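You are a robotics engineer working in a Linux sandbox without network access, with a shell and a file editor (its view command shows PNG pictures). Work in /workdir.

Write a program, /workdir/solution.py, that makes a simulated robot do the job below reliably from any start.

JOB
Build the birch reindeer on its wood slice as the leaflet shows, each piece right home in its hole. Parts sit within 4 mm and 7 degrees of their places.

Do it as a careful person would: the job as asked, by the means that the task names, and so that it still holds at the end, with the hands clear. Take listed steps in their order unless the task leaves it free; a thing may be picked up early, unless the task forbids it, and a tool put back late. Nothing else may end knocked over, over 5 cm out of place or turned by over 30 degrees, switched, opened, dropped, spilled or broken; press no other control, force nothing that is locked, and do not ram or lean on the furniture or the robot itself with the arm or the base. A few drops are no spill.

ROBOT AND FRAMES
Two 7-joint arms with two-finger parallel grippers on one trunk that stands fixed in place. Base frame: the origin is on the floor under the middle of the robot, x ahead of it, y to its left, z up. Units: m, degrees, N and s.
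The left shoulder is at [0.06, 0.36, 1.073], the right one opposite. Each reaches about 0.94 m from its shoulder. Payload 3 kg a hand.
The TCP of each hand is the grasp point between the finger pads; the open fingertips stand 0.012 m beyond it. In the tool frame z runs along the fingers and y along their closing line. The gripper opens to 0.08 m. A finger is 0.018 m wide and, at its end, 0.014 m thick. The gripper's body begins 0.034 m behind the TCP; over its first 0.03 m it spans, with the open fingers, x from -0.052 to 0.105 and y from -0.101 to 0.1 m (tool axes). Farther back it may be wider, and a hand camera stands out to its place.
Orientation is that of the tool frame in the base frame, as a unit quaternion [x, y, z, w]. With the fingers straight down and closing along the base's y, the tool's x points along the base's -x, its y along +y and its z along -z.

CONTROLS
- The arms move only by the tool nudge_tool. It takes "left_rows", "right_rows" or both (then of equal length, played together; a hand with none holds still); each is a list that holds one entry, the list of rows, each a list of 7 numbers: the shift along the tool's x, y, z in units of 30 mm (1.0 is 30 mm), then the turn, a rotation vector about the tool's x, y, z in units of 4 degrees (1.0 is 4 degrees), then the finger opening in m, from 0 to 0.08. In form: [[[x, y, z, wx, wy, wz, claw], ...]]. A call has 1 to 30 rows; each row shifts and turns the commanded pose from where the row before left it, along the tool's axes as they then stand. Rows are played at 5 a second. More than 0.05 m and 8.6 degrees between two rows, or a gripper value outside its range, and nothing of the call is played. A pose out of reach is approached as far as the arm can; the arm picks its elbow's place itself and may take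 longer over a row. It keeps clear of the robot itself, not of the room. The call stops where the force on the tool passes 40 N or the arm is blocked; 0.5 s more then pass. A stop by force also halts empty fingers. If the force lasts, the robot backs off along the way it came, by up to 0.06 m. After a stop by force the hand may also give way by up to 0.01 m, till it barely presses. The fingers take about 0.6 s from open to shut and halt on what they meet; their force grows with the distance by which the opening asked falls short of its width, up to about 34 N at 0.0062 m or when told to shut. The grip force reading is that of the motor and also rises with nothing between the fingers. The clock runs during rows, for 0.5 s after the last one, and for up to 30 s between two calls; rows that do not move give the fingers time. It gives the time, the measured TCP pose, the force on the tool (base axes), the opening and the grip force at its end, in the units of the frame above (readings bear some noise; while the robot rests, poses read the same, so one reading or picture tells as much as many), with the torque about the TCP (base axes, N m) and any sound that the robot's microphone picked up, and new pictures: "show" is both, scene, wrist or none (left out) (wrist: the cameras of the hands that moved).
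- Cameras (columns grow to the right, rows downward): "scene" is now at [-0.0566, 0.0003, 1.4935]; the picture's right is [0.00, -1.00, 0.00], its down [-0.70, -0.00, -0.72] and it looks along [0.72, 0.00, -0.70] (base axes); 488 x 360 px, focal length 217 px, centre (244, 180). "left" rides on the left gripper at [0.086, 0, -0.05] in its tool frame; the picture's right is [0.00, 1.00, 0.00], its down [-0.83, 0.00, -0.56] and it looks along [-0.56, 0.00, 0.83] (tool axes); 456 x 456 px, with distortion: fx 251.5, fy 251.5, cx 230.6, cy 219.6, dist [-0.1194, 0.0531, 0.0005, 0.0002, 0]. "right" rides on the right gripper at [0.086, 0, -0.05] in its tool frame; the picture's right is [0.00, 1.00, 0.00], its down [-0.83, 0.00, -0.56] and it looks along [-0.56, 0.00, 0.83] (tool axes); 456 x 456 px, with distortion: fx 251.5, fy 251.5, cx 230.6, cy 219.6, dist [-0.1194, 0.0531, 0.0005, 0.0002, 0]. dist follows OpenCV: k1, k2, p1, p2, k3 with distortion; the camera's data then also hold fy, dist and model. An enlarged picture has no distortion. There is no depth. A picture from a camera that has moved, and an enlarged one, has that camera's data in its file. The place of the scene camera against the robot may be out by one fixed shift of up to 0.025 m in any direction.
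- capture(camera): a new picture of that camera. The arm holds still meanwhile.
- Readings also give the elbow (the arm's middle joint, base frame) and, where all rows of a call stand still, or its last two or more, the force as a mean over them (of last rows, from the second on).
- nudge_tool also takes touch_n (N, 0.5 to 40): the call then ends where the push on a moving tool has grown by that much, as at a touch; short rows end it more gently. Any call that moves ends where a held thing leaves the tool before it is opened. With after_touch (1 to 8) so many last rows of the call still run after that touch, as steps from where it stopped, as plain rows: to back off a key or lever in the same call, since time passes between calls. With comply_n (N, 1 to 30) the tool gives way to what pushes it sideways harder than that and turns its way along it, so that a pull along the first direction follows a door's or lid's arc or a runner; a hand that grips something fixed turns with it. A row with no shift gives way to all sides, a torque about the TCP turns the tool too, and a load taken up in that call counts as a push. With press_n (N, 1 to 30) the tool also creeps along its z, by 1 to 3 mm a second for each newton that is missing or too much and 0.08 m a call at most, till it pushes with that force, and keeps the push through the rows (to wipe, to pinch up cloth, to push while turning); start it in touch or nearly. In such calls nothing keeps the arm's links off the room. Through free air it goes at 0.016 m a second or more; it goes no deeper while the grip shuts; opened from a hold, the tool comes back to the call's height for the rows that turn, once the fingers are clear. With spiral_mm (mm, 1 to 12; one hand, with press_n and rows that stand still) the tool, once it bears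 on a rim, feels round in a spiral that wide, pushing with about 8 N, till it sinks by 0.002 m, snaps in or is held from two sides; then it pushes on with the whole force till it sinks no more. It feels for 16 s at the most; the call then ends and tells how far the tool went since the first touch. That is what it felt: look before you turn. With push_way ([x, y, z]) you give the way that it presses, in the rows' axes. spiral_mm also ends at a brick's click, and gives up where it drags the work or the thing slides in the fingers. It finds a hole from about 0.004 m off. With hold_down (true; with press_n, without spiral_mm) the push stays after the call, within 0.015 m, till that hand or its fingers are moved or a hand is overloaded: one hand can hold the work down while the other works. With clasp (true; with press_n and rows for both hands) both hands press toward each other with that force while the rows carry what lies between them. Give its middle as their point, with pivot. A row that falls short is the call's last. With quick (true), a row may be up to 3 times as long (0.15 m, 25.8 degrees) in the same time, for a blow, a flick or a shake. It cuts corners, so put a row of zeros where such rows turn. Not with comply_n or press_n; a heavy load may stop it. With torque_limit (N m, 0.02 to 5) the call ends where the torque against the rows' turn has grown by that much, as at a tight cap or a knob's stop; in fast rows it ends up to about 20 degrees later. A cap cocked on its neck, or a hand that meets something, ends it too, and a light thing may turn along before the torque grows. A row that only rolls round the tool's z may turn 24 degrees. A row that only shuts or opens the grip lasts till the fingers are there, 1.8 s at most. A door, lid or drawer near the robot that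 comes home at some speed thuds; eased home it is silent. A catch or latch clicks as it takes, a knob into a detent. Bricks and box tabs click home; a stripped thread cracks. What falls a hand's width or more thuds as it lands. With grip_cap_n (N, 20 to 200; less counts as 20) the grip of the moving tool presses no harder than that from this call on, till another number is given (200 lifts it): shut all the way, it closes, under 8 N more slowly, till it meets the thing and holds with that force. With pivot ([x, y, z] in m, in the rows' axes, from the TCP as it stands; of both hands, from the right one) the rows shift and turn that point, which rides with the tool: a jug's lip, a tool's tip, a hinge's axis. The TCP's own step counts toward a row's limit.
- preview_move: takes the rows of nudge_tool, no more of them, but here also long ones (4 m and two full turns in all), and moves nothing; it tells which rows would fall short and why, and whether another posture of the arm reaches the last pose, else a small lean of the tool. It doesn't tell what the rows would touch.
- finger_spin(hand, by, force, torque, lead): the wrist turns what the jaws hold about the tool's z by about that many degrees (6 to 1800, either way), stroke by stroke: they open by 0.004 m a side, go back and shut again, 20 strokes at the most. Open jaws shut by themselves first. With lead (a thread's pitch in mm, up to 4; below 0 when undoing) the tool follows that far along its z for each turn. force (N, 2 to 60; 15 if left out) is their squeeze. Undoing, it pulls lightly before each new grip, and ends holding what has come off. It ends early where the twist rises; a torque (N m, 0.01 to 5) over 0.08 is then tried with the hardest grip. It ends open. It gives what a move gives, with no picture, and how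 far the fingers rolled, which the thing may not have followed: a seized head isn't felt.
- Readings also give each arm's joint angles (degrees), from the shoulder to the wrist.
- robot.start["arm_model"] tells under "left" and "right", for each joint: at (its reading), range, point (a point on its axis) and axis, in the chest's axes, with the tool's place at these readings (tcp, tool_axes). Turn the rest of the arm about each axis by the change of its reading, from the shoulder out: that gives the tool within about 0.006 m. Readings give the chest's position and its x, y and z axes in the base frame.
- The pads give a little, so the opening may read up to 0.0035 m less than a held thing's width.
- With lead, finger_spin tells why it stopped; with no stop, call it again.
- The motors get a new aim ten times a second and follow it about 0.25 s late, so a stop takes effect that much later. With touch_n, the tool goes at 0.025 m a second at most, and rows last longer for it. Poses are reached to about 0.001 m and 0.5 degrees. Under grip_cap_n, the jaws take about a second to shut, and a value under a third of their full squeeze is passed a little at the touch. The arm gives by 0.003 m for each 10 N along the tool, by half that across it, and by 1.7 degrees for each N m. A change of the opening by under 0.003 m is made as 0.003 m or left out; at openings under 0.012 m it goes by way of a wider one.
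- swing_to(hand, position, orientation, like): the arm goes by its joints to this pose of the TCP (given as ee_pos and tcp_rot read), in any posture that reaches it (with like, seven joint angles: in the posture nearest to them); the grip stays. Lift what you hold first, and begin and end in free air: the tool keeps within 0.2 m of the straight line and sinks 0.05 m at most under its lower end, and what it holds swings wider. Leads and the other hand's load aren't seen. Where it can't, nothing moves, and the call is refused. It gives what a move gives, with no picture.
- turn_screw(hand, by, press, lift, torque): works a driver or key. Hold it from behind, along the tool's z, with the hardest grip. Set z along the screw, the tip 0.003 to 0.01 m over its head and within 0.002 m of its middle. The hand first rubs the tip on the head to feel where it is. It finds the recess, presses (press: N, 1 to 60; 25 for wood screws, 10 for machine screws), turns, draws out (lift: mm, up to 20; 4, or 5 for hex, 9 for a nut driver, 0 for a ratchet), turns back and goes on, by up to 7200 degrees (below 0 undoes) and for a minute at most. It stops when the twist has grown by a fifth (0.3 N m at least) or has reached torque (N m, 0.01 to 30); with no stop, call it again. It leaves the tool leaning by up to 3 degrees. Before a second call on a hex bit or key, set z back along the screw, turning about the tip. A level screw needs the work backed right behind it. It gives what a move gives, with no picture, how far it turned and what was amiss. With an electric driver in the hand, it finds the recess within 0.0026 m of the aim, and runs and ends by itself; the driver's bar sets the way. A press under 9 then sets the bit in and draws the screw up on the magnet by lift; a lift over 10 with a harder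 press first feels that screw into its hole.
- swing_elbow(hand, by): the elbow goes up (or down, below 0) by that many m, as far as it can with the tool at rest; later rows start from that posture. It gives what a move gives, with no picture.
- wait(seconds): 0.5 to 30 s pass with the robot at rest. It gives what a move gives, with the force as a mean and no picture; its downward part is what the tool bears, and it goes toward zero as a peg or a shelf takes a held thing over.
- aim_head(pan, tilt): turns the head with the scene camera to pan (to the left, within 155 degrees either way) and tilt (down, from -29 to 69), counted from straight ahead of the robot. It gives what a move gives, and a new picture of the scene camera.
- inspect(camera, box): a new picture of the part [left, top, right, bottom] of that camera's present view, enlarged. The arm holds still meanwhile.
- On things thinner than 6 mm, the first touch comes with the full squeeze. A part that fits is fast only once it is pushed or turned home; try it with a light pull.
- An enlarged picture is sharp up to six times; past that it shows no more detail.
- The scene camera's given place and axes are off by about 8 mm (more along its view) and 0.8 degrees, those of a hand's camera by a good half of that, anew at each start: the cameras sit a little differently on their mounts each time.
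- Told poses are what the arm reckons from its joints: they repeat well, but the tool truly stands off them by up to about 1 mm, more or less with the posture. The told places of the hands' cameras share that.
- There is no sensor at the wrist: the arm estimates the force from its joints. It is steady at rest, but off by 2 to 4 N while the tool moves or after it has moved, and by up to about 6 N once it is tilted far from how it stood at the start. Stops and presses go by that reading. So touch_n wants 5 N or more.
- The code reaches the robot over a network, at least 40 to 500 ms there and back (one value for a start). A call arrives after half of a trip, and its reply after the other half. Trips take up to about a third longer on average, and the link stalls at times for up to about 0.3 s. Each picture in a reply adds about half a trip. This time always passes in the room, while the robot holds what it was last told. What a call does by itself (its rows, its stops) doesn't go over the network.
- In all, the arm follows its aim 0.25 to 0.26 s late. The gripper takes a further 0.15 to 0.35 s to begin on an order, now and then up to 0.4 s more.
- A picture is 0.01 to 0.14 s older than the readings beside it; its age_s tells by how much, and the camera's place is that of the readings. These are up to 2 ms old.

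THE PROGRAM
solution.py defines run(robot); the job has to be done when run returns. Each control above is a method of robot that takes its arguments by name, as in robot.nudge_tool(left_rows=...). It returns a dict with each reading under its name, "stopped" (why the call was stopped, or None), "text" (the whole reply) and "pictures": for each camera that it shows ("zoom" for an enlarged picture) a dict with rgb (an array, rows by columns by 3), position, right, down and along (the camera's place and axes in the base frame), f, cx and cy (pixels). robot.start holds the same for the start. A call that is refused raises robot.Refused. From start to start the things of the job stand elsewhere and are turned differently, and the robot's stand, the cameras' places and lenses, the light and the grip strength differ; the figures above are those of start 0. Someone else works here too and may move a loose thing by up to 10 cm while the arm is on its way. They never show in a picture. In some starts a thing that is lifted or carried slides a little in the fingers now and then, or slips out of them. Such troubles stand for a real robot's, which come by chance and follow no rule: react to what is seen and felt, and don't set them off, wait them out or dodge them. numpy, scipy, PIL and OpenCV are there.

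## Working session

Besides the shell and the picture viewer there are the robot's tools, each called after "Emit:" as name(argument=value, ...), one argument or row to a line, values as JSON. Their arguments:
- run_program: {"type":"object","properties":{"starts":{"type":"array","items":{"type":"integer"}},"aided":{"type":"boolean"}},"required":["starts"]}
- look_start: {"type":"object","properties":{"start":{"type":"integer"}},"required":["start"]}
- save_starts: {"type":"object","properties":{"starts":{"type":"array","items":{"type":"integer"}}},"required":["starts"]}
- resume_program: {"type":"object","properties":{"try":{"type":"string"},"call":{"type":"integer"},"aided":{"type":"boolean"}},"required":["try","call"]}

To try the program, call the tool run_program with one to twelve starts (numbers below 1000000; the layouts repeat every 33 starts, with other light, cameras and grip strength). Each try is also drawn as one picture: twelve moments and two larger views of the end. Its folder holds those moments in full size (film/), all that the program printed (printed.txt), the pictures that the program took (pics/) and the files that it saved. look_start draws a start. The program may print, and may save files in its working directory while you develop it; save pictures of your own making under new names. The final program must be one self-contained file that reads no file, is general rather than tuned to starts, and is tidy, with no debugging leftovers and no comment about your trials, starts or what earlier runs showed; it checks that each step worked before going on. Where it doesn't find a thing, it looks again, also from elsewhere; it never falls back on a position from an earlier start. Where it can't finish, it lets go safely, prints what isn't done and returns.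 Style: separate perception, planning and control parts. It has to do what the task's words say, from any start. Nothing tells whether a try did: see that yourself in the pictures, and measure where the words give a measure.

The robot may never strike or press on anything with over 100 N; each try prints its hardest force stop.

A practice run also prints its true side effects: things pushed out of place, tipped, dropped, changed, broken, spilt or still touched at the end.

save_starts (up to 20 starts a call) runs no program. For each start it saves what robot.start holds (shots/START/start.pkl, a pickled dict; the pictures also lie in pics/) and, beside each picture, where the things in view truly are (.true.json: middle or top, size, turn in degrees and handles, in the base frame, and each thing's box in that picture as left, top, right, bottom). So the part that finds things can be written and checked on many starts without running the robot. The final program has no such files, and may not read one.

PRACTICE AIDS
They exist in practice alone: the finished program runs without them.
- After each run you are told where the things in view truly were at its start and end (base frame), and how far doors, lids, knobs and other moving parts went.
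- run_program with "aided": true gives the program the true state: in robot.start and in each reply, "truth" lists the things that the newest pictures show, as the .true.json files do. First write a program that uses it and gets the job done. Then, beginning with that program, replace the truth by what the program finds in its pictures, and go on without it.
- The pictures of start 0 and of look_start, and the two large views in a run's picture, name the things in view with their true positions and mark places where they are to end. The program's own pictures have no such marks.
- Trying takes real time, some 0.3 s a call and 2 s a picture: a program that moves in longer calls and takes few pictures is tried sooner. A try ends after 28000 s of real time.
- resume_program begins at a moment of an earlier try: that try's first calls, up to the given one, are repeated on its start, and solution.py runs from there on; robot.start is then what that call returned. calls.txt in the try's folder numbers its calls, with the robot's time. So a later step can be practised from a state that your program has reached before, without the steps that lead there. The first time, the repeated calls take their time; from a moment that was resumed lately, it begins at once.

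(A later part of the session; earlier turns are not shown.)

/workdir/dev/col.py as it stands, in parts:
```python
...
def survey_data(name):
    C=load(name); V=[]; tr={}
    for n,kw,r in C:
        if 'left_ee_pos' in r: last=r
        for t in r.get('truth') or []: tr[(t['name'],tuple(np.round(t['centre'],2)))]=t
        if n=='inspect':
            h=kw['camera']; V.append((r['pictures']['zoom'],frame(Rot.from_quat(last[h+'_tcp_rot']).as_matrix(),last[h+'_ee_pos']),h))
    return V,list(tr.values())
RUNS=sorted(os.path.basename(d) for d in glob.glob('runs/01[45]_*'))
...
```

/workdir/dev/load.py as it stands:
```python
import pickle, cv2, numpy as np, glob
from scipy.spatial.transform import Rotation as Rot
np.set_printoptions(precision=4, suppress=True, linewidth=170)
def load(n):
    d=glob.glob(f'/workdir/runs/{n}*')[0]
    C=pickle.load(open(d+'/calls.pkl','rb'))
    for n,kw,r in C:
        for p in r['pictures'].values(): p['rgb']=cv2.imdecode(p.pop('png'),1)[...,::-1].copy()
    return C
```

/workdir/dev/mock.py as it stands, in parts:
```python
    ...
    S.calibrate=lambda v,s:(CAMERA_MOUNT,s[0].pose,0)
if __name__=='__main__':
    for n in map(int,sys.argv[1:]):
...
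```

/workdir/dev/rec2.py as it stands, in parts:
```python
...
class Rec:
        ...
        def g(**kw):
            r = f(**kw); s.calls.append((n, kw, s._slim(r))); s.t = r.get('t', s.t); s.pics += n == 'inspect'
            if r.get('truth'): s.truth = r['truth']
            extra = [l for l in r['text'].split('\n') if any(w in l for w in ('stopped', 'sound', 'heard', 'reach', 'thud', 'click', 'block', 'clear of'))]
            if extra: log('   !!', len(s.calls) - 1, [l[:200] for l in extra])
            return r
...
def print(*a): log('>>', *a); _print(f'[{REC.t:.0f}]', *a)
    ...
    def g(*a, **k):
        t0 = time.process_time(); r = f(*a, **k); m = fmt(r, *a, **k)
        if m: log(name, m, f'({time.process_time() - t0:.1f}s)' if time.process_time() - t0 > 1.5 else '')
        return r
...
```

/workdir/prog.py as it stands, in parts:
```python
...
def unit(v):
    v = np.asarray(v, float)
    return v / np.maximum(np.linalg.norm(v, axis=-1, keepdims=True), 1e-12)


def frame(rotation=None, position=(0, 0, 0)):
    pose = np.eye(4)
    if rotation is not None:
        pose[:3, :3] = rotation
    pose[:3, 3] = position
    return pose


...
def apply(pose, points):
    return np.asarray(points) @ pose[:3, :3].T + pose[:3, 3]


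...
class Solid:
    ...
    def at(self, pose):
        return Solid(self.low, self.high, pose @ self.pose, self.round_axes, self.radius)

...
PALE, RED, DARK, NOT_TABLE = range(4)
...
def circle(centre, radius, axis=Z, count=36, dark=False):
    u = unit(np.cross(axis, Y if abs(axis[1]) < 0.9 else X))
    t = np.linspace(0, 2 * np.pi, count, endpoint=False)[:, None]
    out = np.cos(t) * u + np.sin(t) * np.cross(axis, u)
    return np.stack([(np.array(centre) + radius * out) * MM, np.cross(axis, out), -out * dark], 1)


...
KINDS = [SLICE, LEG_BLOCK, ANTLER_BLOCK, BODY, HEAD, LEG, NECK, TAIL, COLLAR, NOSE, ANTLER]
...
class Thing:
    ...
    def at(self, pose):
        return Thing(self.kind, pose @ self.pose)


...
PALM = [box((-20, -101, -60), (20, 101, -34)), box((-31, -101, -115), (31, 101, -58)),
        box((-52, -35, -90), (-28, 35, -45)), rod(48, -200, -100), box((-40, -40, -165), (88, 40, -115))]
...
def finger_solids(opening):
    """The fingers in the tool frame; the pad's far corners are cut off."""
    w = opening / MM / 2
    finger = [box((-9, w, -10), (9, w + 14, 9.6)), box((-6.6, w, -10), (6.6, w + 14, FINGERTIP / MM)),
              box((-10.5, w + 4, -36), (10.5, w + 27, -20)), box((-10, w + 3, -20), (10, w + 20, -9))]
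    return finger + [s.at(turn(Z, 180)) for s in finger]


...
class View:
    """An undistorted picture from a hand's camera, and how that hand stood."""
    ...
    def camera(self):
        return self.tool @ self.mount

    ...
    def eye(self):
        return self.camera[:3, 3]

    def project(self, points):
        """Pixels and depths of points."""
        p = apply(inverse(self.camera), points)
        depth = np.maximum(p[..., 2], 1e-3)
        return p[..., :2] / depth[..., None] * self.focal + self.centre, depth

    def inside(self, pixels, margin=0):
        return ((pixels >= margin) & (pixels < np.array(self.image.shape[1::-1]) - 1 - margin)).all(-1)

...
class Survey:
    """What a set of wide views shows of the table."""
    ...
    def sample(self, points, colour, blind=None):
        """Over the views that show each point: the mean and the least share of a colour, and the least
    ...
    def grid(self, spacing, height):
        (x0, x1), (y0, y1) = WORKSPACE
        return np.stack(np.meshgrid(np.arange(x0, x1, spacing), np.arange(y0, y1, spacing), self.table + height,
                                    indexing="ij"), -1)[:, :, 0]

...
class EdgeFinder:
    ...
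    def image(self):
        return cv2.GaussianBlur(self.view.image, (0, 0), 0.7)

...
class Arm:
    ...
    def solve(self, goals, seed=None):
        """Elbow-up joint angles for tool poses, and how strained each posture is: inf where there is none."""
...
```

```bash
cd /workdir && awk '$1<560' runs/017_start53/log.txt | cut -c1-220
```

```text
  57.5 find slice[681  25 764]-93 
 112.6 measure #0 slice UNTUNED x1 sup 0.84 n146 d [ 3.5 -1.2 -2.7] [-0.1  0.2 -1. ] 
 112.6 measure #1 slice UNTUNED x1 sup 0.82 n147 d [-0.5 -1.6 -2.5] [ 0.2  0.4 -1. ] 
 112.6 measure #2 slice UNTUNED x1 sup 0.75 n149 d [ 2.8  1.9 -1.1] [ 0.5  0.2 -0.9] 
 112.6 measure #3 slice UNTUNED x1 sup 0.76 n144 d [ 0.8 -3.4 -2.2] [-0.1 -0.5 -1.1] 
 112.6 measure #4 slice UNTUNED x1 sup 0.74 n156 d [ 2.7 -2.2 -1.6] [ 0.4  0.6 -0.7] 
 112.6 measure #5 slice UNTUNED x1 sup 0.78 n146 d [ 1.6 -1.  -4.1] [-0.2 -0.2 -0.9] 
 112.6 calibrate [-2.46  2.23 -1.28  0.41  0.23 -0.34] slice [682.51  23.71 763.43] -93.5 rms 0.23 
 112.6 measure #6 slice ARMS x1 sup 0.85 n146 d [-0.1 -0.  -0.2] [0.1 0.1 0. ] 
 112.6 measure #7 slice ARMS x1 sup 0.82 n147 d [-0.1 -0.2  0.3] [-0.   0.2  0. ] 
 112.6 measure #8 slice ARMS x1 sup 0.72 n149 d [0.4 0.2 0.2] [0.1 0.3 0.1] 
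 112.6 measure #9 slice ARMS x1 sup 0.74 n144 d [ 0.2  0.1 -0.3] [-0.  -0.5  0.1] 
 112.6 measure #10 slice ARMS x1 sup 0.74 n156 d [ 0.3 -0.  -0.8] [0.  0.1 0. ] 
 112.6 measure #11 slice ARMS x1 sup 0.75 n146 d [-0.  -0.3 -0.4] [-0.1  0.2 -0.1] 
 112.6 calibrate [-2.49  2.53 -1.2   0.48  0.23 -0.34] slice [682.5   23.72 763.44] -93.5 rms 0.22 
 161.5 measure #12 slice UNTUNED x1 sup 0.66 n156 d [ 0.3 -2.9  6.1] [ 0.3 -0.3 -0.5] 
 161.5 measure #13 slice UNTUNED x1 sup 0.74 n148 d [ 1.  -1.6  6.5] [-0.3  0.4 -0.4] 
 161.5 measure #14 slice UNTUNED x1 sup 0.69 n147 d [-3.9  0.8  3.7] [-0.4  0.  -0.9] 
 161.5 measure #15 slice UNTUNED x1 sup 0.70 n143 d [ 4.1 -2.4  4.9] [ 0.3 -0.1 -0.7] 
 161.5 measure #16 slice UNTUNED x1 sup 0.64 n156 d [-6.  -2.1  1.6] [-0.1  0.4 -0.4] 
 161.5 measure #17 slice UNTUNED x1 sup 0.67 n156 d [-2.1  1.9  2.1] [-0.2  0.4 -0.6] 
 161.5 calibrate [-0.72 -1.46  6.71  0.3   0.05  0.35] slice [681.93  23.53 763.58] -93.7 rms 0.24 
 161.5 measure #18 slice ARMS x1 sup 0.66 n156 d [ 0.   0.1 -0.3] [-0. -0.  0.] 
 161.5 measure #19 slice ARMS x1 sup 0.74 n148 d [-0.   0.2  0.1] [-0.   0.1  0. ] 
 161.5 measure #20 slice ARMS x1 sup 0.68 n147 d [ 0.2 -0.2  0. ] [-0.   0.2 -0.1] 
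 161.5 measure #21 slice ARMS x1 sup 0.67 n143 d [-0.  -0.1 -0.3] [ 0.  -0.2 -0. ] 
 161.5 measure #22 slice ARMS x1 sup 0.64 n156 d [ 0.1  0.  -1. ] [0.  0.1 0. ] 
 161.5 measure #23 slice ARMS x1 sup 0.65 n156 d [ 0.7 -0.7 -0.6] [ 0.1 -0.1 -0. ] 
 161.5 calibrate [-0.78 -1.1   6.84  0.41  0.07  0.35] slice [681.96  23.5  763.51] -93.7 rms 0.18 
 161.5 find head[655 172 753]-97 leg[759 396 788]0 leg[802 326 788]0 leg[744 343 788]0 leg[818 379 788]0 tail[808  73 769]0 neck[705 204 769]0 collar[738 155 746]0 body[ 598 -195  756]105 leg block[773 335 759]-107 nose[
 161.5 plan_fetch body right 0.2 tilt 10 grip [0. 0. 5.]  
 161.5 plan_fetch neck left 0.0 tilt 0 grip [ 0.  0. 19.]  
 161.5 plan_fetch tail NONE (5.1s)
 161.5 plan_fetch collar left 0.0 tilt 0 grip [ 0.   0.  10.5]  
 161.5 plan_fetch head left 0.0 tilt 0 grip [0. 0. 5.]  
 161.5 plan_fetch antler right 0.6 tilt 15 grip [10.  0. 28.]  
 161.5 plan_fetch antler right 0.0 tilt 0 grip [10.  0. 28.]  
 161.5 plan_fetch nose right 4.4 tilt 60 grip [0. 0. 6.]  
 161.5 plan_fetch body right 0.0 tilt 0 grip [0. 0. 5.]  
 161.5 plan_fetch neck left 0.0 tilt 0 grip [ 0.  0. 19.]  
 161.5 plan_fetch tail NONE (4.9s)
 161.5 plan_fetch collar left 0.0 tilt 0 grip [ 0.   0.  10.5]  
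 161.5 plan_fetch head left 0.8 tilt 30 grip [0. 0. 5.]  
 161.5 plan_fetch antler right 0.7 tilt 0 grip [13.  0. 37.]  
 161.5 plan_fetch antler right 0.2 tilt 15 grip [10.  0. 28.]  
 161.5 plan_fetch nose right 5.7 tilt 20 grip [0. 0. 6.] S (4.8s)
 161.5 plan_facing -94 (24.6s)
 161.5 plan_fetch leg left 0.0 tilt 0 grip [ 0.   0.  31.5]  (3.2s)
 208.0 measure #24 leg STANDING x1 sup 0.79 n110 d [ 0.4 -0.8  0.5] [ 0.3  0.3 -0. ] 
 217.1 settle miss [-0.03 -0.04  0.19] 0.55 
 218.6 take width 11.9 
 220.7 plan_peek [ 0.  0. 14.] tilt 1 
 232.4 measure #25 slice GUIDE x1 sup 0.75 n74 d [ 0.4 -0.5 -0.1] [ 0.3 -0.   0.1] 
 232.4 measure #26 slice ARMS x1 sup 0.72 n124 d [ 0.3  0.4 -0.2] [-0.3  0.3  0. ] 
 232.4 measure #27 leg LOAD x2 sup 0.73 n171 d [-0.9 -0.2  0.1] [ 0.  -0.1  0. ] 
 232.4 line_up eye-tip [-340.  -71.   98.] arm err [-0.4  -0.46  0.03] load [-0.38  0.62 31.77] 
 240.1 settle miss [-0.38  0.05  0.19] 0.22 
 242.2 glide lag [ 0.06  0.03 -0.66] F [-1.0, -0.2, -0.6] w 11.9 
 243.9 glide lag [-0.34  0.11 -0.81] F [0.1, -1.2, 0.4] w 11.9 
 245.6 glide lag [-0.55  0.19 -1.06] F [0.5, -0.7, 0.5] w 11.9 
 246.7 slide_in True 
 251.3 measure #28 leg SEATED x2 sup 0.73 n211 d [ 0.2 -0.7  0.5] [ 0.3 -0.   0. ] 
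 251.3 check leg proud 0.5 twist 0.0 
 251.3 >> The leg is in.
 251.3 plan_fetch leg left 0.0 tilt 0 grip [ 0.   0.  31.5]  (2.8s)
 267.4 measure #29 leg STANDING x1 sup 0.78 n110 d [-0.1 -0.7  0.5] [0.3 0.3 0. ] 
 276.6 settle miss [-1.01  0.12  0.29] 0.32 
 278.1 take width 11.9 
 280.2 plan_peek [-13.91 -20.83  13.78] tilt 1 
 293.2 measure #30 slice GUIDE x1 sup 0.73 n204 d [0.5 0.9 0.3] [0.  0.4 0.1] 
 293.2 measure #31 slice ARMS x1 sup 0.68 n227 d [ 0.9  0.7 -2.1] [-0.5  0.  -0. ] 
 293.2 measure #32 leg LOAD x2 sup 0.75 n167 d [-0.6 -0.   0.1] [-0.2  0.3  0. ] 
 293.2 line_up eye-tip [-233. -258.   99.] arm err [-0.83 -0.87  1.56] load [-0.9   1.12 31.75] 
 301.7 settle miss [-0.67  0.07  0.39] 0.21 
 303.8 glide lag [-0.67 -0.34 -0.46] F [0.6, -0.5, 0.6] w 11.9 
 305.5 glide lag [-0.53 -0.56 -0.21] F [-0.2, -0.6, 0.1] w 11.9 
 307.2 glide lag [-0.6  -0.68  0.04] F [0.2, 0.8, -0.2] w 11.9 
 308.3 slide_in True 
 312.7 measure #33 leg SEATED x2 sup 0.72 n214 d [ 0.3 -0.4  0.4] [ 0.1 -0.2 -0. ] 
 312.7 check leg proud 0.4 twist -0.0 
 312.7 >> The leg is in.
 312.7 plan_fetch leg left 0.0 tilt 0 grip [ 0.   0.  31.5]  (1.6s)
 327.9 measure #34 leg STANDING x1 sup 0.78 n110 d [-0.3 -0.1  0.5] [-0.2  0.   0. ] 
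 337.2 settle miss [ 0.53 -0.38 -0.78] 0.19 
 338.7 take width 11.9 
 340.6 plan_peek [ 0.11 -0.07 14.  ] tilt 0 
 355.9 measure #35 slice GUIDE x1 sup 0.79 n227 d [-0.7 -0.8 -0.2] [ 0.1 -0.1  0. ] 
 355.9 measure #36 slice ARMS x1 sup 0.81 n138 d [ 1.6 -0.6 -0.7] [-0.4 -0.1 -0.1] 
 355.9 measure #37 leg LOAD x2 sup 0.73 n167 d [-0.1 -0.1 -0. ] [-0.1  0.3  0. ] 
 355.9 line_up eye-tip [-340.  -73.   98.] arm err [-1.69  0.44  0.97] load [-0.24 -0.44 30.58] 
 363.7 settle miss [ 0.54 -0.1  -0.12] 0.23 
 365.8 glide lag [-1.   -0.31  0.01] F [-0.7, -0.4, -0.8] w 11.9 
 367.5 glide lag [-0.88 -0.03 -0.54] F [-0.1, -0.4, -0.4] w 11.9 
 369.2 glide lag [-0.66 -0.46 -0.39] F [-0.2, -0.9, -0.8] w 11.9 
 370.4 slide_in True 
 374.8 measure #38 leg SEATED x2 sup 0.74 n211 d [-0.   0.4  0.4] [ 0.4 -0.2  0. ] 
 374.8 check leg proud 0.4 twist 0.0 
 374.8 >> The leg is in.
 374.8 plan_fetch leg left 0.1 tilt 0 grip [ 0.   0.  31.5]  
 389.1 measure #39 leg STANDING x1 sup 0.74 n110 d [ 0.8 -1.   0.3] [0.1 0.2 0. ] 
 397.0 settle miss [ 0.1  -0.16  0.2 ] 0.22 
 398.5 take width 11.9 
 400.6 plan_peek [-13.62 -21.    13.94] tilt 1 
 414.5 measure #40 slice GUIDE x1 sup 0.72 n305 d [0.7 0.2 0.1] [-0.1  0.   0.2] 
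 414.5 measure #41 slice ARMS x1 sup 0.78 n327 d [ 0.3  1.3 -1.1] [-0.3  0.2 -0.1] 
 414.5 measure #42 leg LOAD x2 sup 0.79 n168 d [-0.6 -0.1 -0.1] [-0.   0.3  0. ] 
 414.5 line_up eye-tip [-233. -258.   98.] arm err [-0.4  -1.38  1.15] load [-0.9   0.3  31.33] 
 423.3 settle miss [-0.24 -0.03  0.17] 0.47 
 425.4 glide lag [-0.81 -0.48  0.3 ] F [-0.5, 0.0, 0.0] w 11.9 
 427.1 glide lag [-0.98 -0.8   0.15] F [-1.1, 0.3, -0.9] w 11.9 
 428.9 glide lag [-0.56 -0.82  0.5 ] F [-0.8, -0.6, -0.5] w 11.9 
 430.0 slide_in True 
 434.6 measure #43 leg SEATED x2 sup 0.78 n212 d [-0.1  0.   0.2] [ 0.  -0.3 -0. ] 
 434.6 check leg proud 0.2 twist -0.0 
 434.6 >> The leg is in.
 434.6 plan_fetch body right 0.2 tilt 10 grip [0. 0. 5.]  
 450.3 measure #44 body STANDING x1 sup 0.87 n167 d [ 1.2 -1.1  1.5] [ 0.2 -0.2 -0.1] 
 450.3 measure #45 body STANDING x1 sup 0.65 n167 d [ 1.2 -1.1  1.5] [ 0.2 -0.1 -0.1] 
 457.1 settle miss [ 0.02  0.01 -0.13] 0.17 
 458.9 take width 50.7 
 461.0 plan_peek [-54.84   2.8   14.55] tilt 9 
 475.1 measure #46 slice GUIDE x1 sup 0.79 n175 d [-0.9  0.6 -0. ] [-0.5 -0.  -0.3] 
 475.1 measure #47 slice ARMS x1 sup 0.83 n316 d [ 0.7 -1.6 -0.8] [ 0.4 -0.1  0.1] 
 475.1 measure #48 body LOAD x2 sup 0.77 n313 d [-0.6  0.   0.2] [0.1 0.1 0.1] 
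 475.1 line_up eye-tip [-55. 252.  75.] arm err [-0.54  2.32  0.87] load [0.97 0.05 6.24] 
 484.4 settle miss [-0.12 -0.1  -0.22] 0.34 
 486.4 glide lag [-0.81 -0.82  0.01] F [-1.4, -1.6, -0.4] w 50.7 
 487.9 glide lag [-1.09 -0.31 -0.54] F [-3.0, 0.3, -0.2] w 50.7 
 489.4 glide lag [-1.18  0.    0.11] F [-2.7, -0.3, 0.9] w 50.7 
 490.6 slide_in True 
 495.1 measure #49 body SEATED x2 sup 0.72 n327 d [-0.3 -0.6  0.9] [-0.1 -0.  -0.1] 
 495.1 check body proud 0.9 twist -0.1 
 495.1 >> The body is in.
 495.1 plan_fetch neck left 0.0 tilt 0 grip [ 0.  0. 19.]  
 509.8 measure #50 neck STANDING x1 sup 0.80 n131 d [ 1.1 -0.6  0.8] [ 0.2  0.  -0. ] 
 518.9 settle miss [ 0.36 -0.1   0.21] 0.45 
 520.4 take width 16.0 
 522.5 plan_peek [ 0.1   0.06 14.  ] tilt 1 
 533.4 measure #51 body GUIDE x1 sup 0.89 n90 d [ 0.8 -0.9  0.2] [ 0.1 -0.  -0. ] 
 533.4 measure #52 body ARMS x1 sup 0.89 n191 d [-0.5  0.2 -1.2] [0.  0.  0.6] 
 533.4 measure #53 neck LOAD x2 sup 0.73 n185 d [-0.2 -0.1 -0.3] [ 0.1 -0.1 -0. ] 
 533.4 line_up eye-tip [ -98. -235.   89.] arm err [ 0.08 -0.14  1.27] load [ 0.08  0.06 18.78] 
 541.3 settle miss [ 0.25  0.53 -0.41] 0.40 
 543.4 glide lag [-0.71 -1.31 -0.54] F [0.2, -0.8, -0.6] w 16.0 
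 545.1 glide lag [-0.29 -1.4   0.33] F [-0.2, -0.1, -0.1] w 16.0 
 546.8 glide lag [-0.16 -1.39 -0.6 ] F [-0.9, -0.6, 0.3] w 16.0 
 548.5 glide lag [-0.13 -1.28  0.26] F [-0.1, -0.5, 0.3] w 16.0 
 549.6 slide_in True 
 554.0 measure #54 neck SEATED x2 sup 0.77 n194 d [-0.8  0.4  0.2] [ 0.4  0.4 -0. ] 
 554.0 check neck proud 0.2 twist -0.0 
 554.0 >> The neck is in.
 554.0 plan_fetch tail NONE (4.4s)
 554.0 >> Setback: no way was found to bring the tail to its place.
```

View /workdir/runs/017_start53/film.png

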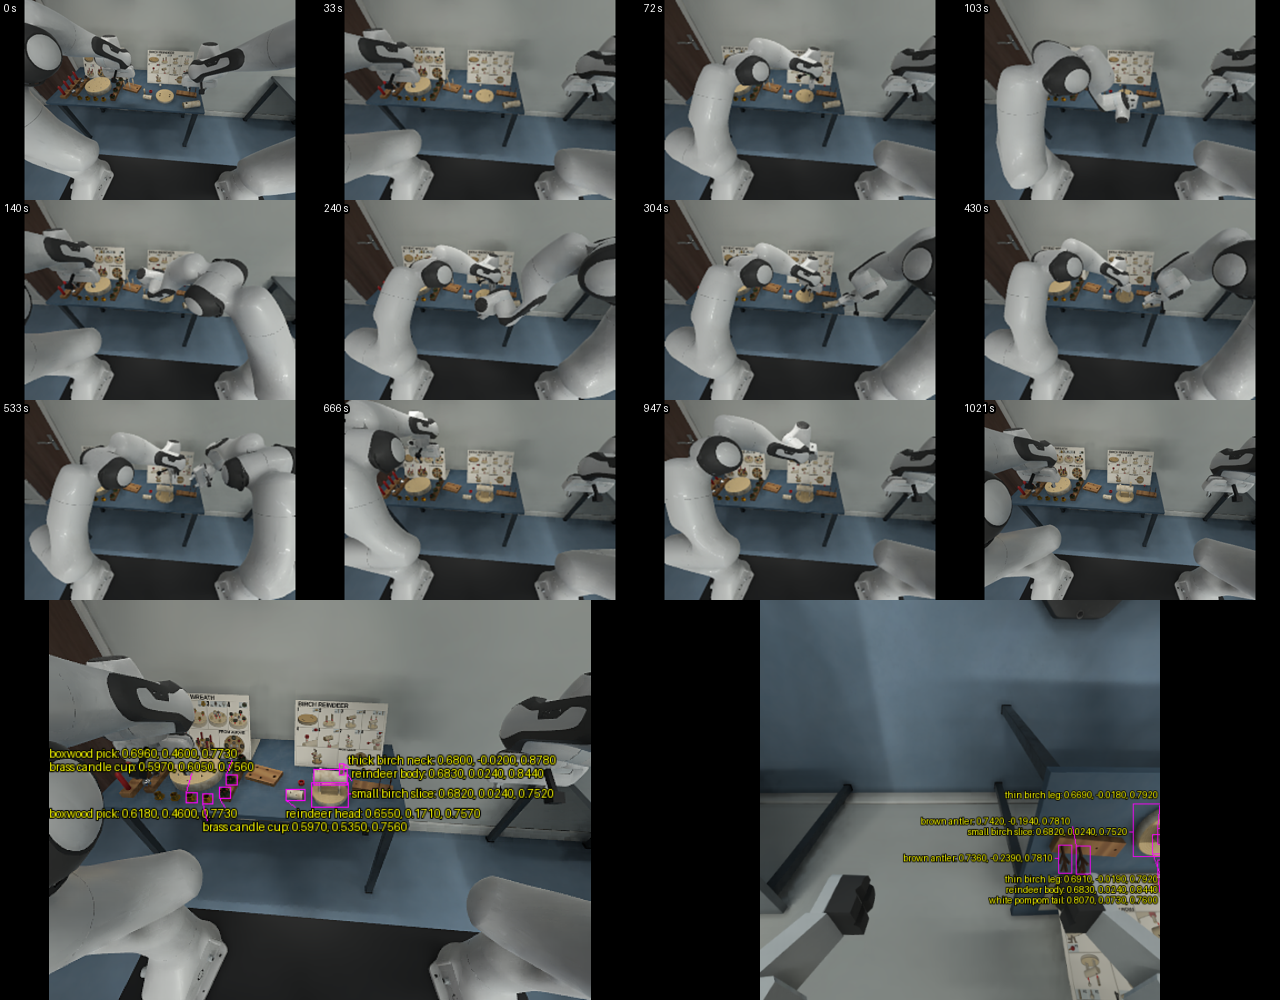

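```bash
cd /workdir && cat > dev/vworld.py <<'EOF'
import sys,glob,pickle; sys.path.insert(0,'.')
from prog import *
def draw(W):
    s=1100; im=np.full((int(0.6*s),int(1.2*s),3),255,'u1')
    def px(p): return np.c_[(0.66-p[:,1])*s,(1.04-p[:,0])*s].astype(int)
    C=W['clutter']; C=C[np.argsort(C[:,2])]
    col=cv2.applyColorMap(np.clip((C[:,2]-W['table'])/0.275*255,0,255).astype('u1')[:,None],cv2.COLORMAP_JET)[:,0]
    for p,c in zip(px(C),col): cv2.circle(im,tuple(map(int,p)),3,tuple(map(int,c)),-1)
    K={k.name:k for k in KINDS}
    for n,P in W['things']:
        cv2.polylines(im,[cv2.convexHull(px(apply(P,K[n].points)))],True,(0,0,0),1)
    for x in np.arange(0.5,1.01,0.1): cv2.putText(im,f'{x:.1f}',(0,int((1.04-x)*s)),0,0.4,(0,0,0))
    return im
if __name__=='__main__':
    ims=[]
    for a in sys.argv[1:]:
        n,_,i=a.partition(':'); M,Ws=pickle.load(open(glob.glob(f'runs/{n}*')[0]+'/meas.pkl','rb')); ims.append(draw(Ws[int(i or 0)])); print(len(Ws),len(Ws[0]['clutter']))
    cv2.imwrite('/tmp/w.png',np.vstack(ims))
EOF
python dev/vworld.py 017:0 017:1
```

```text
6 15453
6 15453
```

View /tmp/w.png

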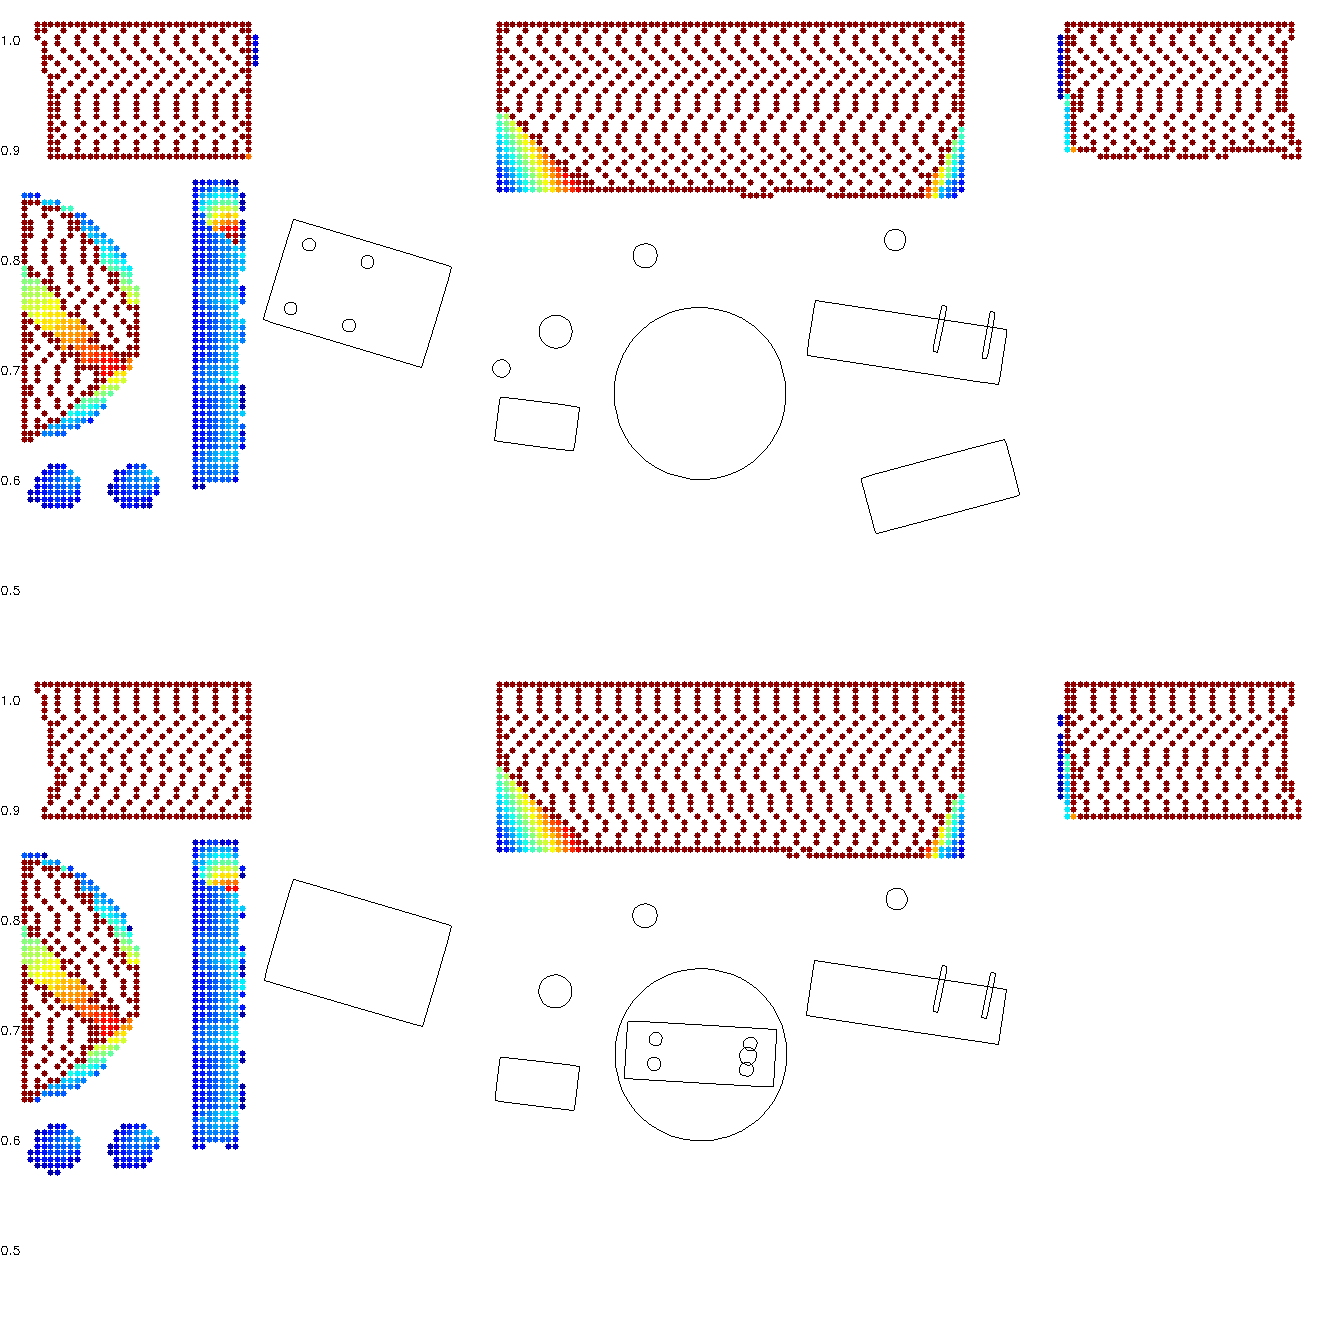

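```bash
cd /workdir && cat > /tmp/a.py <<'EOF'
import sys; sys.path.insert(0,'dev')
from load import *
C=load('017'); I=[i for i,c in enumerate(C) if c[0]=='inspect']
ims=[]
for i in I[:10]:
    p=C[i][2]['pictures']['zoom']; im=np.ascontiguousarray(p['rgb'][...,::-1]); cv2.putText(im,str(i),(5,20),0,0.6,(0,255,255),2); ims.append(cv2.resize(im,(360,360),interpolation=cv2.INTER_AREA)); print(i,p['rgb'].shape,np.round(p['position'],3))
cv2.imwrite('/tmp/w.png',np.vstack([np.hstack(ims[:5]),np.hstack(ims[5:])]))
EOF
python /tmp/a.py
```

```text
3 (456, 456, 3) [0.599 0.44  1.131]
5 (456, 456, 3) [0.6  0.24 1.13]
7 (456, 456, 3) [0.799 0.441 1.13 ]
9 (456, 456, 3) [0.8  0.24 1.13]
11 (456, 456, 3) [0.8  0.05 1.13]
15 (456, 456, 3) [ 0.599 -0.33   1.13 ]
17 (456, 456, 3) [ 0.598 -0.139  1.13 ]
19 (456, 456, 3) [0.589 0.041 1.13 ]
22 (456, 456, 3) [ 0.799 -0.139  1.13 ]
24 (456, 456, 3) [ 0.799 -0.329  1.13 ]
```

View /tmp/w.png

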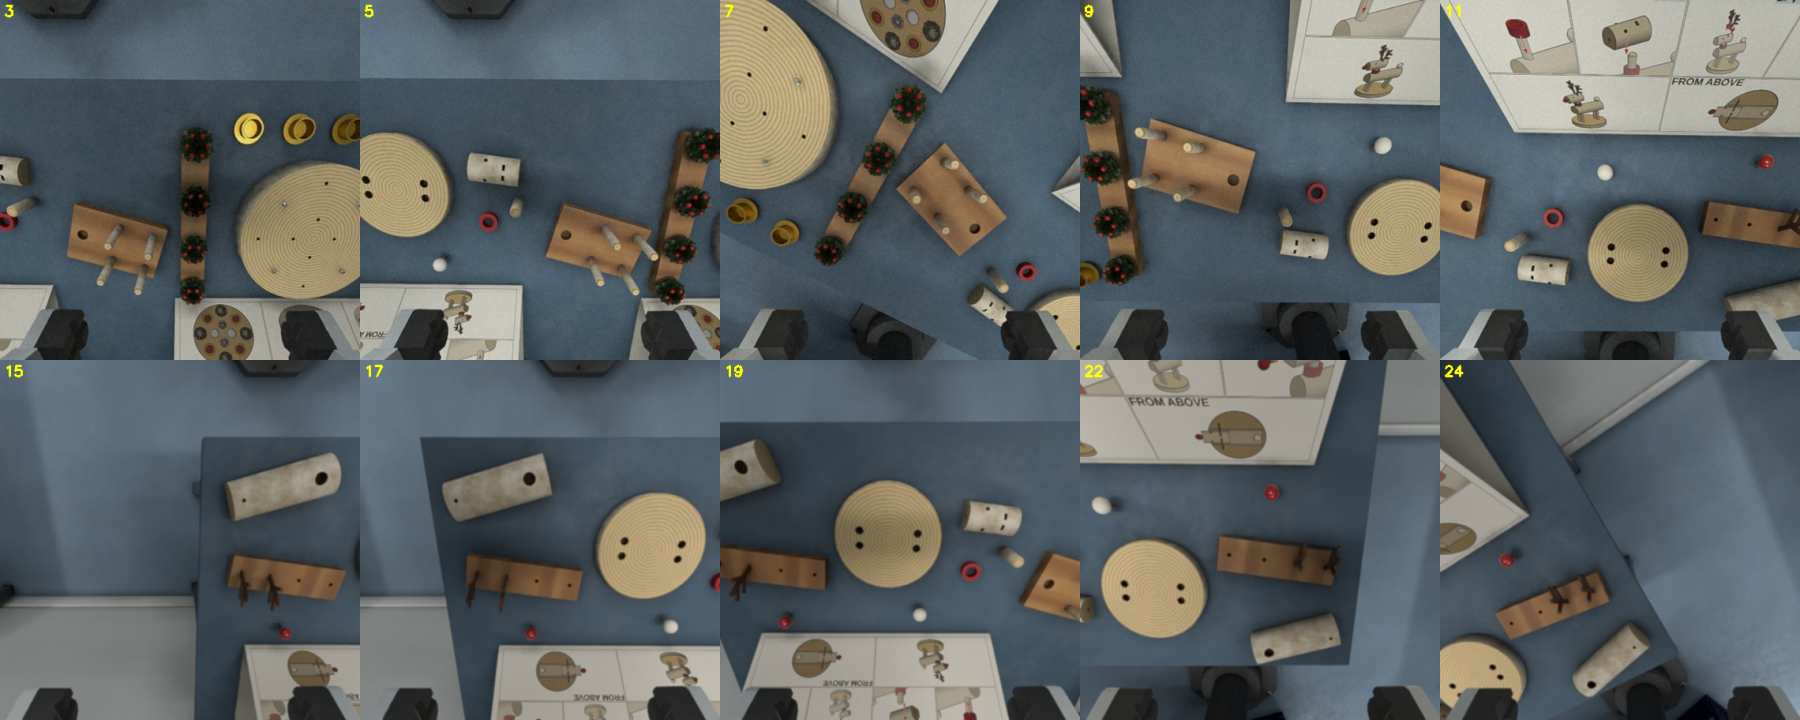

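```bash
cd /workdir && cat > /tmp/a.py <<'EOF'
import sys; sys.path.insert(0,'dev'); sys.path.insert(0,'.')
from load import *
from prog import *
C=load('017'); M,W=pickle.load(open('runs/017_start53/meas.pkl','rb')); mounts=dict(zip(('left','right'),W[0]['mounts']))
def view(i):
    n,kw,r=C[i]; h=kw['camera']; p=r['pictures']['zoom']; T=frame(Rotation.from_quat(r[h+'_tcp_rot']).as_matrix(),r[h+'_ee_pos'])
    return View(p['rgb'].astype('f4'),p['f'],np.array([p['cx'],p['cy']])-0.5,T,mounts[h],[])
def ray(v,px): return v.eye,unit(v.camera[:3,:3]@np.r_[(np.array(px)-v.centre)/v.focal,1])
def tri(*obs):
    A=0;b=0
    for i,px in obs:
        o,d=ray(view(i),np.array(px)*456/360); P=np.eye(3)-np.outer(d,d); A=A+P; b=b+P@o
    return np.linalg.solve(A,b)
a=tri((11,(230,77)),(22,(49,37)),(19,(151,301))); f=tri((22,(234,104)),(17,(139,285)),(19,(42,273)),(24,(88,155))); g=tri((11,(74,131)),(9,(207,102)),(19,(270,273)),(5,(162,286)))
print(a,f,g)
# plane-sweep for the lean
for s in np.arange(0.2,0.5,0.02):
    pts=np.array([(f[0]+s*z+(y-f[1])*(g[0]-f[0])/(g[1]-f[1]),y,f[2]+z) for y in np.arange(-0.15,0.12,0.002) for z in np.arange(0.01,0.12,0.002)]); I=[]
    for i in (11,19):
        v=view(i); px,_=v.project(pts); I.append(np.where(v.inside(px),ndimage.map_coordinates(v.image.mean(-1),px.T[::-1],order=1),np.nan))
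    ok=np.isfinite(I).all(0); print(round(s,2),ok.sum(),np.corrcoef(I[0][ok],I[1][ok])[0,1].round(3))
EOF
python /tmp/a.py
```

```text
Traceback (most recent call last):
  File "/tmp/a.py", line 14, in <module>
    a=tri((11,(230,77)),(22,(49,37)),(19,(151,301))); f=tri((22,(234,104)),(17,(139,285)),(19,(42,273)),(24,(88,155))); g=tri((11,(74,131)),(9,(207,102)),(19,(270,273)),(5,(162,286)))
  File "/tmp/a.py", line 12, in tri
    o,d=ray(view(i),np.array(px)*456/360); P=np.eye(3)-np.outer(d,d); A=A+P; b=b+P@o
            ~~~~^^^
  File "/tmp/a.py", line 6, in view
    n,kw,r=C[i]; h=kw['camera']; p=r['pictures']['zoom']; T=frame(Rotation.from_quat(r[h+'_tcp_rot']).as_matrix(),r[h+'_ee_pos'])
                                                                                     ~^^^^^^^^^^^^^^
KeyError: 'left_tcp_rot'
```

```bash
cd /workdir && cat >> dev/load.py <<'EOF'
def tool_at(C,i,h):
    from prog import frame
    while h+'_tcp_rot' not in C[i][2]: i-=1
    r=C[i][2]; return frame(Rot.from_quat(r[h+'_tcp_rot']).as_matrix(),r[h+'_ee_pos'])
EOF
sed -i "s/T=frame(Rotation.from_quat(r\[h+'_tcp_rot'\]).as_matrix(),r\[h+'_ee_pos'\])/T=tool_at(C,i,h)/" /tmp/a.py; python /tmp/a.py
```

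```text
[ 0.9154 -0.0051  0.7842] [ 0.8607 -0.2137  0.7427] [0.865  0.2069 0.7445]
0.2 7318 0.507
0.22 7316 0.523
0.24 7312 0.535
0.26 7309 0.545
0.28 7308 0.552
0.3 7304 0.555
0.32 7303 0.561
0.34 7299 0.567
0.36 7296 0.579
0.38 7293 0.593
0.4 7291 0.607
0.42 7288 0.624
0.44 7286 0.644
0.46 7281 0.663
0.48 7279 0.682
```

```bash
cd /workdir && sed -i 's/np.arange(0.2,0.5,0.02)/np.arange(0.4,1.5,0.05)/' /tmp/a.py; python /tmp/a.py; python - <<'EOF'
import cv2
a=cv2.imread('/workdir/runs/017_start53/film.png'); import glob
print(sorted(glob.glob('/workdir/runs/017_start53/film/*')))
EOF
```

```text
[ 0.9154 -0.0051  0.7842] [ 0.8607 -0.2137  0.7427] [0.865  0.2069 0.7445]
0.4 7291 0.607
0.45 7284 0.653
0.5 7276 0.705
0.55 7269 0.784
0.6 7261 0.866
0.65 7249 0.889
0.7 7010 0.84
0.75 6882 0.79
0.8 6653 0.75
0.85 6509 0.698
0.9 6381 0.664
0.95 6254 0.633
1.0 6126 0.603
1.05 5999 0.578
1.1 5870 0.555
1.15 5743 0.534
1.2 5614 0.523
1.25 5486 0.518
1.3 5357 0.497
1.35 5228 0.484
1.4 5098 0.487
1.45 4967 0.468
['/workdir/runs/017_start53/film/00_0s.png', '/workdir/runs/017_start53/film/01_33s.png', '/workdir/runs/017_start53/film/02_72s.png', '/workdir/runs/017_start53/film/03_103s.png', '/workdir/runs/017_start53/film/04_140s.png', '/workdir/runs/017_start53/film/05_240s.png', '/workdir/runs/017_start53/film/06_304s.png', '/workdir/runs/017_start53/film/07_430s.png', '/workdir/runs/017_start53/film/08_533s.png', '/workdir/runs/017_start53/film/09_666s.png', '/workdir/runs/017_start53/film/10_947s.png', '/workdir/runs/017_start53/film/11_1021s.png']
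```

```bash
cd /workdir && cat dev/tsurvey.py | head -40; cat > /tmp/b.py <<'EOF'
import sys,glob; sys.path.insert(0,'dev'); sys.path.insert(0,'.')
from load import *
from prog import *
C=load('015_start37')
print([(i,c[0],list(c[2]['pictures'])) for i,c in enumerate(C) if c[2]['pictures']])
EOF
python /tmp/b.py
```

```text
import sys,time; sys.path.insert(0,'dev'); sys.path.insert(0,'.')
from col import survey_data,RUNS,MOUNT
from prog import *
import prog
NAMES={'small birch slice':SLICE,'thin birch leg':LEG,'reindeer body':BODY,'thick birch neck':NECK,'red collar ring':COLLAR,'reindeer head':HEAD,'brown antler':ANTLER,'red nose':NOSE,'white pompom tail':TAIL,'antler block':ANTLER_BLOCK,'leg block':LEG_BLOCK}
def mkview(p,T,h,mount,opening=0.08): return View(p['rgb'].astype('f4'),p['f'],np.array([p['cx'],p['cy']])-0.5,h,T,opening,mount)
def true_things(tr):
    out=[]
    for t in tr:
        k=NAMES.get(t['name'])
        if k is None: continue
        P=shift(*t['centre'][:2],0.74)@turn(Z,t['yaw']+(0 if k is ANTLER else 180))@k.rests[0]
        if k is ANTLER: P=P@at_mm(-16.8)
        if not any(o.kind is k and np.linalg.norm(o.position-P[:3,3])<0.01 for o in out): out.append(Thing(k,P))
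    return out
def pseudo_calibrate(V,TT):
    # mounts from truth, by maximising template scores
    mounts={}
    for h in HANDS:
        vs=[mkview(p,T,hh,CAMERA_MOUNT) for p,T,hh in V if hh==h]; S=Survey(vs,0.74)
        S.shares=[np.stack([cv2.GaussianBlur(c,(0,0),2) for c in s]) for s in S.shares]
        pts={}
        for t in TT:
            if t.kind is ANTLER: continue
            tp=template_of(t.kind,0); pts.setdefault(t.kind.colour,[[],[]]); pts[t.kind.colour][0].append(apply(t.pose,tp.inside)); pts[t.kind.colour][1].append(apply(t.pose,tp.outside))
        pts={c:[np.concatenate(a) for a in v] for c,v in pts.items()}
        def f(x):
            for v in vs: v.mount=twisted(CAMERA_MOUNT,x*[.004,.004,.004,.008,.008,.008])
            return -sum(np.nansum(S.sample(a,c)[0]-0.5)-np.nansum(S.sample(b,c)[0]-0.5) for c,(a,b) in pts.items())
        rng=np.random.default_rng(0); x=np.zeros(6); b=f(x)
        for i in range(500):
            y=x+rng.normal(size=6)*0.6*(1-i/520)**2; v=f(y)
            if v<b: x,b=y,v
        f(x); mounts[h]=vs[0].mount
    return mounts
if __name__=='__main__':
  import pickle,os
  MO=pickle.load(open('dev/mounts.pkl','rb')) if os.path.exists('dev/mounts.pkl') else {}
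  for name in (RUNS if len(sys.argv)<2 else [r for r in RUNS if r[-2:] in sys.argv[1:]]):
    V,tr=survey_data(name); TT=true_things(tr)
[(0, 'start', ['scene', 'right', 'left']), (3, 'inspect', ['zoom']), (4, 'inspect', ['zoom']), (6, 'inspect', ['zoom']), (7, 'inspect', ['zoom']), (9, 'inspect', ['zoom']), (12, 'inspect', ['zoom']), (13, 'inspect', ['zoom']), (15, 'inspect', ['zoom']), (16, 'inspect', ['zoom']), (18, 'inspect', ['zoom'])]
```

```bash
cd /workdir && grep -n "def survey_data" -A14 dev/col.py; grep -n RUNS dev/col.py; cat > /tmp/b.py <<'EOF'
import sys,glob,pickle; sys.path.insert(0,'dev'); sys.path.insert(0,'.')
from col import survey_data,RUNS
from prog import *
MO=pickle.load(open('dev/mounts.pkl','rb'))
for name in RUNS:
    V,tr=survey_data(name)
    views=[View(p['rgb'].astype('f4'),p['f'],np.array([p['cx'],p['cy']])-0.5,T,MO[name][h],[s.at(T) for s in finger_solids(0.08)+PALM]) for p,T,h in V]
    S=Survey(views,0.74); g=S.grid(0.003,0.003); st=S.sample(g,NOT_TABLE)[1]>0.4
    back=np.cumprod(st[::-1],0)[::-1]>0; front=np.where(back.any(0),g[back.argmax(0),0,0],np.nan); ys=g[0,:,1]
    ok=np.isfinite(front)&(np.abs(ys)<0.15); k,x0=np.polyfit(ys[ok],front[ok],1); res=[]
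    for s in np.arange(0.2,1.0,0.025):
        pts=np.array([(x0+k*y+s*z,y,0.743+z) for y in np.arange(ys[ok].min(),ys[ok].max(),0.003) for z in np.arange(0.01,0.1,0.003)]); I=[]
        for v,b in zip(views,S.blind):
            px,_=v.project(pts); I.append(np.where(v.inside(px)&(ndimage.map_coordinates(b*1.,px.T[::-1],order=0)<.5),ndimage.map_coordinates(cv2.GaussianBlur(v.image.mean(-1),(0,0),2),px.T[::-1],order=1),np.nan))
        cs=[np.corrcoef(a[m],b[m])[0,1] for a,b in itertools.combinations(I,2) if (m:=np.isfinite(a+b)).sum()>800]; res.append((np.mean(cs),s))
    e=np.flatnonzero(np.diff(np.isfinite(front)))
    print(name,'foot',round(x0,3),'yaw',round(np.degrees(k),1),'lean',np.round(max(res),3),'edges',ys[e].round(2))
EOF
python /tmp/b.py
```

```text
4:def survey_data(name):
5-    C=load(name); V=[]; tr={}
6-    for n,kw,r in C:
7-        if 'left_ee_pos' in r: last=r
8-        for t in r.get('truth') or []: tr[(t['name'],tuple(np.round(t['centre'],2)))]=t
9-        if n=='inspect':
10-            h=kw['camera']; V.append((r['pictures']['zoom'],frame(Rot.from_quat(last[h+'_tcp_rot']).as_matrix(),last[h+'_ee_pos']),h))
11-    return V,list(tr.values())
12-RUNS=sorted(os.path.basename(d) for d in glob.glob('runs/01[45]_*'))
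13-if __name__=='__main__':
14-  tiles=[]
15-  for name in RUNS:
16-    V,tr=survey_data(name)
17-    row=[]
18-    for k in (4,7):
12:RUNS=sorted(os.path.basename(d) for d in glob.glob('runs/01[45]_*'))
15:  for name in RUNS:
014_start33 foot 0.883 yaw 3.9 lean [0.98  0.525] edges [-0.31 -0.17  0.26  0.43  0.6 ]
014_start34 foot 0.901 yaw 5.4 lean [0.905 0.425] edges [-0.4  -0.3   0.12  0.33  0.58]Traceback (most recent call last):
  File "/tmp/b.py", line 10, in <module>
    ok=np.isfinite(front)&(np.abs(ys)<0.15); k,x0=np.polyfit(ys[ok],front[ok],1); res=[]
                                                  ~~~~~~~~~~^^^^^^^^^^^^^^^^^^^^
    raise TypeError("expected non-empty vector for x")
TypeError: expected non-empty vector for x
```

```bash
cd /workdir && sed -i 's/back=np.cumprod(st\[::-1\],0)/st=~(S.sample(g,NOT_TABLE)[1]<0.4); back=np.cumprod(st[::-1],0)/' /tmp/b.py; python /tmp/b.py
```

```text
014_start33 foot 0.883 yaw 3.9 lean [0.98  0.525] edges [-0.31 -0.17  0.26  0.43]
014_start34 foot 0.901 yaw 5.4 lean [0.905 0.425] edges [-0.4  -0.3   0.12  0.33]
015_start37 foot 0.941 yaw -6.8 lean [0.943 0.3  ] edges [-0.26 -0.26 -0.24 -0.19  0.31  0.4 ]
015_start38 foot 0.947 yaw 0.7 lean [nan 0.2] edges [-0.29 -0.22  0.3   0.43]
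015_start42 foot 0.954 yaw -8.5 lean [nan 0.2] edges [-0.23 -0.22 -0.22 -0.22 -0.21 -0.17  0.32  0.42]
015_start46 foot 0.915 yaw 1.8 lean [0.947 0.525] edges [-0.26 -0.19  0.32  0.39]
015_start49 foot 0.929 yaw -2.8 lean [0.948 0.375] edges [-0.26 -0.26 -0.24 -0.24 -0.24 -0.23 -0.23 -0.17  0.32  0.4 ]
015_start53 foot 0.864 yaw 0.8 lean [0.978 0.525] edges [-0.3  -0.22  0.29  0.42]
015_start59 foot 0.899 yaw 0.8 lean [0.967 0.55 ] edges [-0.3  -0.24  0.28  0.29]
015_start60 foot 0.962 yaw -7.7 lean [nan 0.2] edges [-0.3  -0.18  0.3   0.37]
015_start61 foot 0.928 yaw -1.0 lean [0.98 0.4 ] edges [-0.33 -0.17  0.3   0.37]
015_start62 foot 0.946 yaw 1.7 lean [0.977 0.3  ] edges [-0.28 -0.27 -0.26 -0.21  0.29  0.43]
numpy/_core/fromnumeric.py:3860: RuntimeWarning: Mean of empty slice.
  return _methods._mean(a, axis=axis, dtype=dtype,
numpy/_core/_methods.py:144: RuntimeWarning: invalid value encountered in scalar divide
  ret = ret.dtype.type(ret / rcount)
```

```bash
cd /workdir && cat > /tmp/b.py <<'EOF'
import sys,glob,pickle; sys.path.insert(0,'dev'); sys.path.insert(0,'.')
from col import survey_data,RUNS
from prog import *
from scipy.optimize import minimize
MO=pickle.load(open('dev/mounts.pkl','rb')); tiles=[]
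for name in RUNS:
    V,tr=survey_data(name)
    views=[View(p['rgb'].astype('f4'),p['f'],np.array([p['cx'],p['cy']])-0.5,T,MO[name][h],[s.at(T) for s in finger_solids(0.08)+PALM]) for p,T,h in V]
    S=Survey(views,0.74); g=S.grid(0.003,0.003); st=~(S.sample(g,NOT_TABLE)[1]<0.4)
    back=np.cumprod(st[::-1],0)[::-1]>0; front=np.where(back.any(0),g[back.argmax(0),0,0],np.nan); ys=g[0,:,1]
    ok=np.isfinite(front)&(ys>-0.12)&(ys<0.1); k=np.median(np.diff(front[ok][::12]))/0.036; k,x0=np.polyfit(ys[ok],front[ok],1)
    G=[cv2.GaussianBlur(v.image.mean(-1),(0,0),1.5) for v in views]; G=[a-cv2.GaussianBlur(a,(0,0),12) for a in G]
    yy,zz=[a.ravel() for a in np.meshgrid(np.arange(-0.13,0.11,0.003),np.arange(0.015,0.12,0.003))]
    def f(x):
        pts=np.c_[x[0]+x[1]*yy+x[2]*zz,yy,0.74+zz]; I=[]
        for v,b,a in zip(views,S.blind,G):
            px,_=v.project(pts); I.append(np.where(v.inside(px)&(ndimage.map_coordinates(b*1.,px.T[::-1],order=0)<.5),ndimage.map_coordinates(a,px.T[::-1],order=1),np.nan))
        cs=[(np.corrcoef(a[m],b[m])[0,1],m.sum()) for a,b in itertools.combinations(I,2) if (m:=np.isfinite(a+b)).sum()>300]
        return -sum(c*n for c,n in cs)/(sum(n for c,n in cs)+100)
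    r=min((minimize(f,[x0,k,s],method='Nelder-Mead',options=dict(initial_simplex=np.array([x0,k,s])+np.r_[[[0,0,0]],np.diag([.005,.03,.06])],maxfev=90)) for s in (0.3,0.45,0.6)),key=lambda r:r.fun)
    print(name,round(x0,3),round(k,3),r.x.round(3),round(-r.fun,2),flush=True)
    tiles.append(cv2.resize(load(name)[0][2]['pictures']['scene']['rgb'][40:220,120:380,::-1],None,fx=1.5,fy=1.5) if 0 else None)
EOF
OMP_NUM_THREADS=1 python /tmp/b.py
```

```text
014_start33 0.883 0.067 [0.878 0.083 0.58 ] 0.91
014_start34 0.898 0.054 [0.892 0.02  0.594] 0.91
015_start37 0.937 -0.055 [ 0.924 -0.102  0.767] 0.84
015_start38 0.947 0.01 [0.931 0.033 0.671] 0.83
015_start42 0.947 -0.086 [ 0.933 -0.024  0.633] 0.87
015_start46 0.915 0.024 [0.898 0.011 0.85 ] 0.79
015_start49 0.925 0.044 [0.908 0.019 0.985] 0.74
015_start53 0.864 0.02 [0.856 0.022 0.636] 0.89
015_start59 0.899 0.016 [0.884 0.011 0.813] 0.84
015_start60 0.963 -0.133 [ 0.963 -0.133  0.3  ] -0.0
015_start61 0.926 -0.012 [0.914 0.003 0.691] 0.94
015_start62 0.946 0.029 [0.933 0.05  0.65 ] 0.82
```

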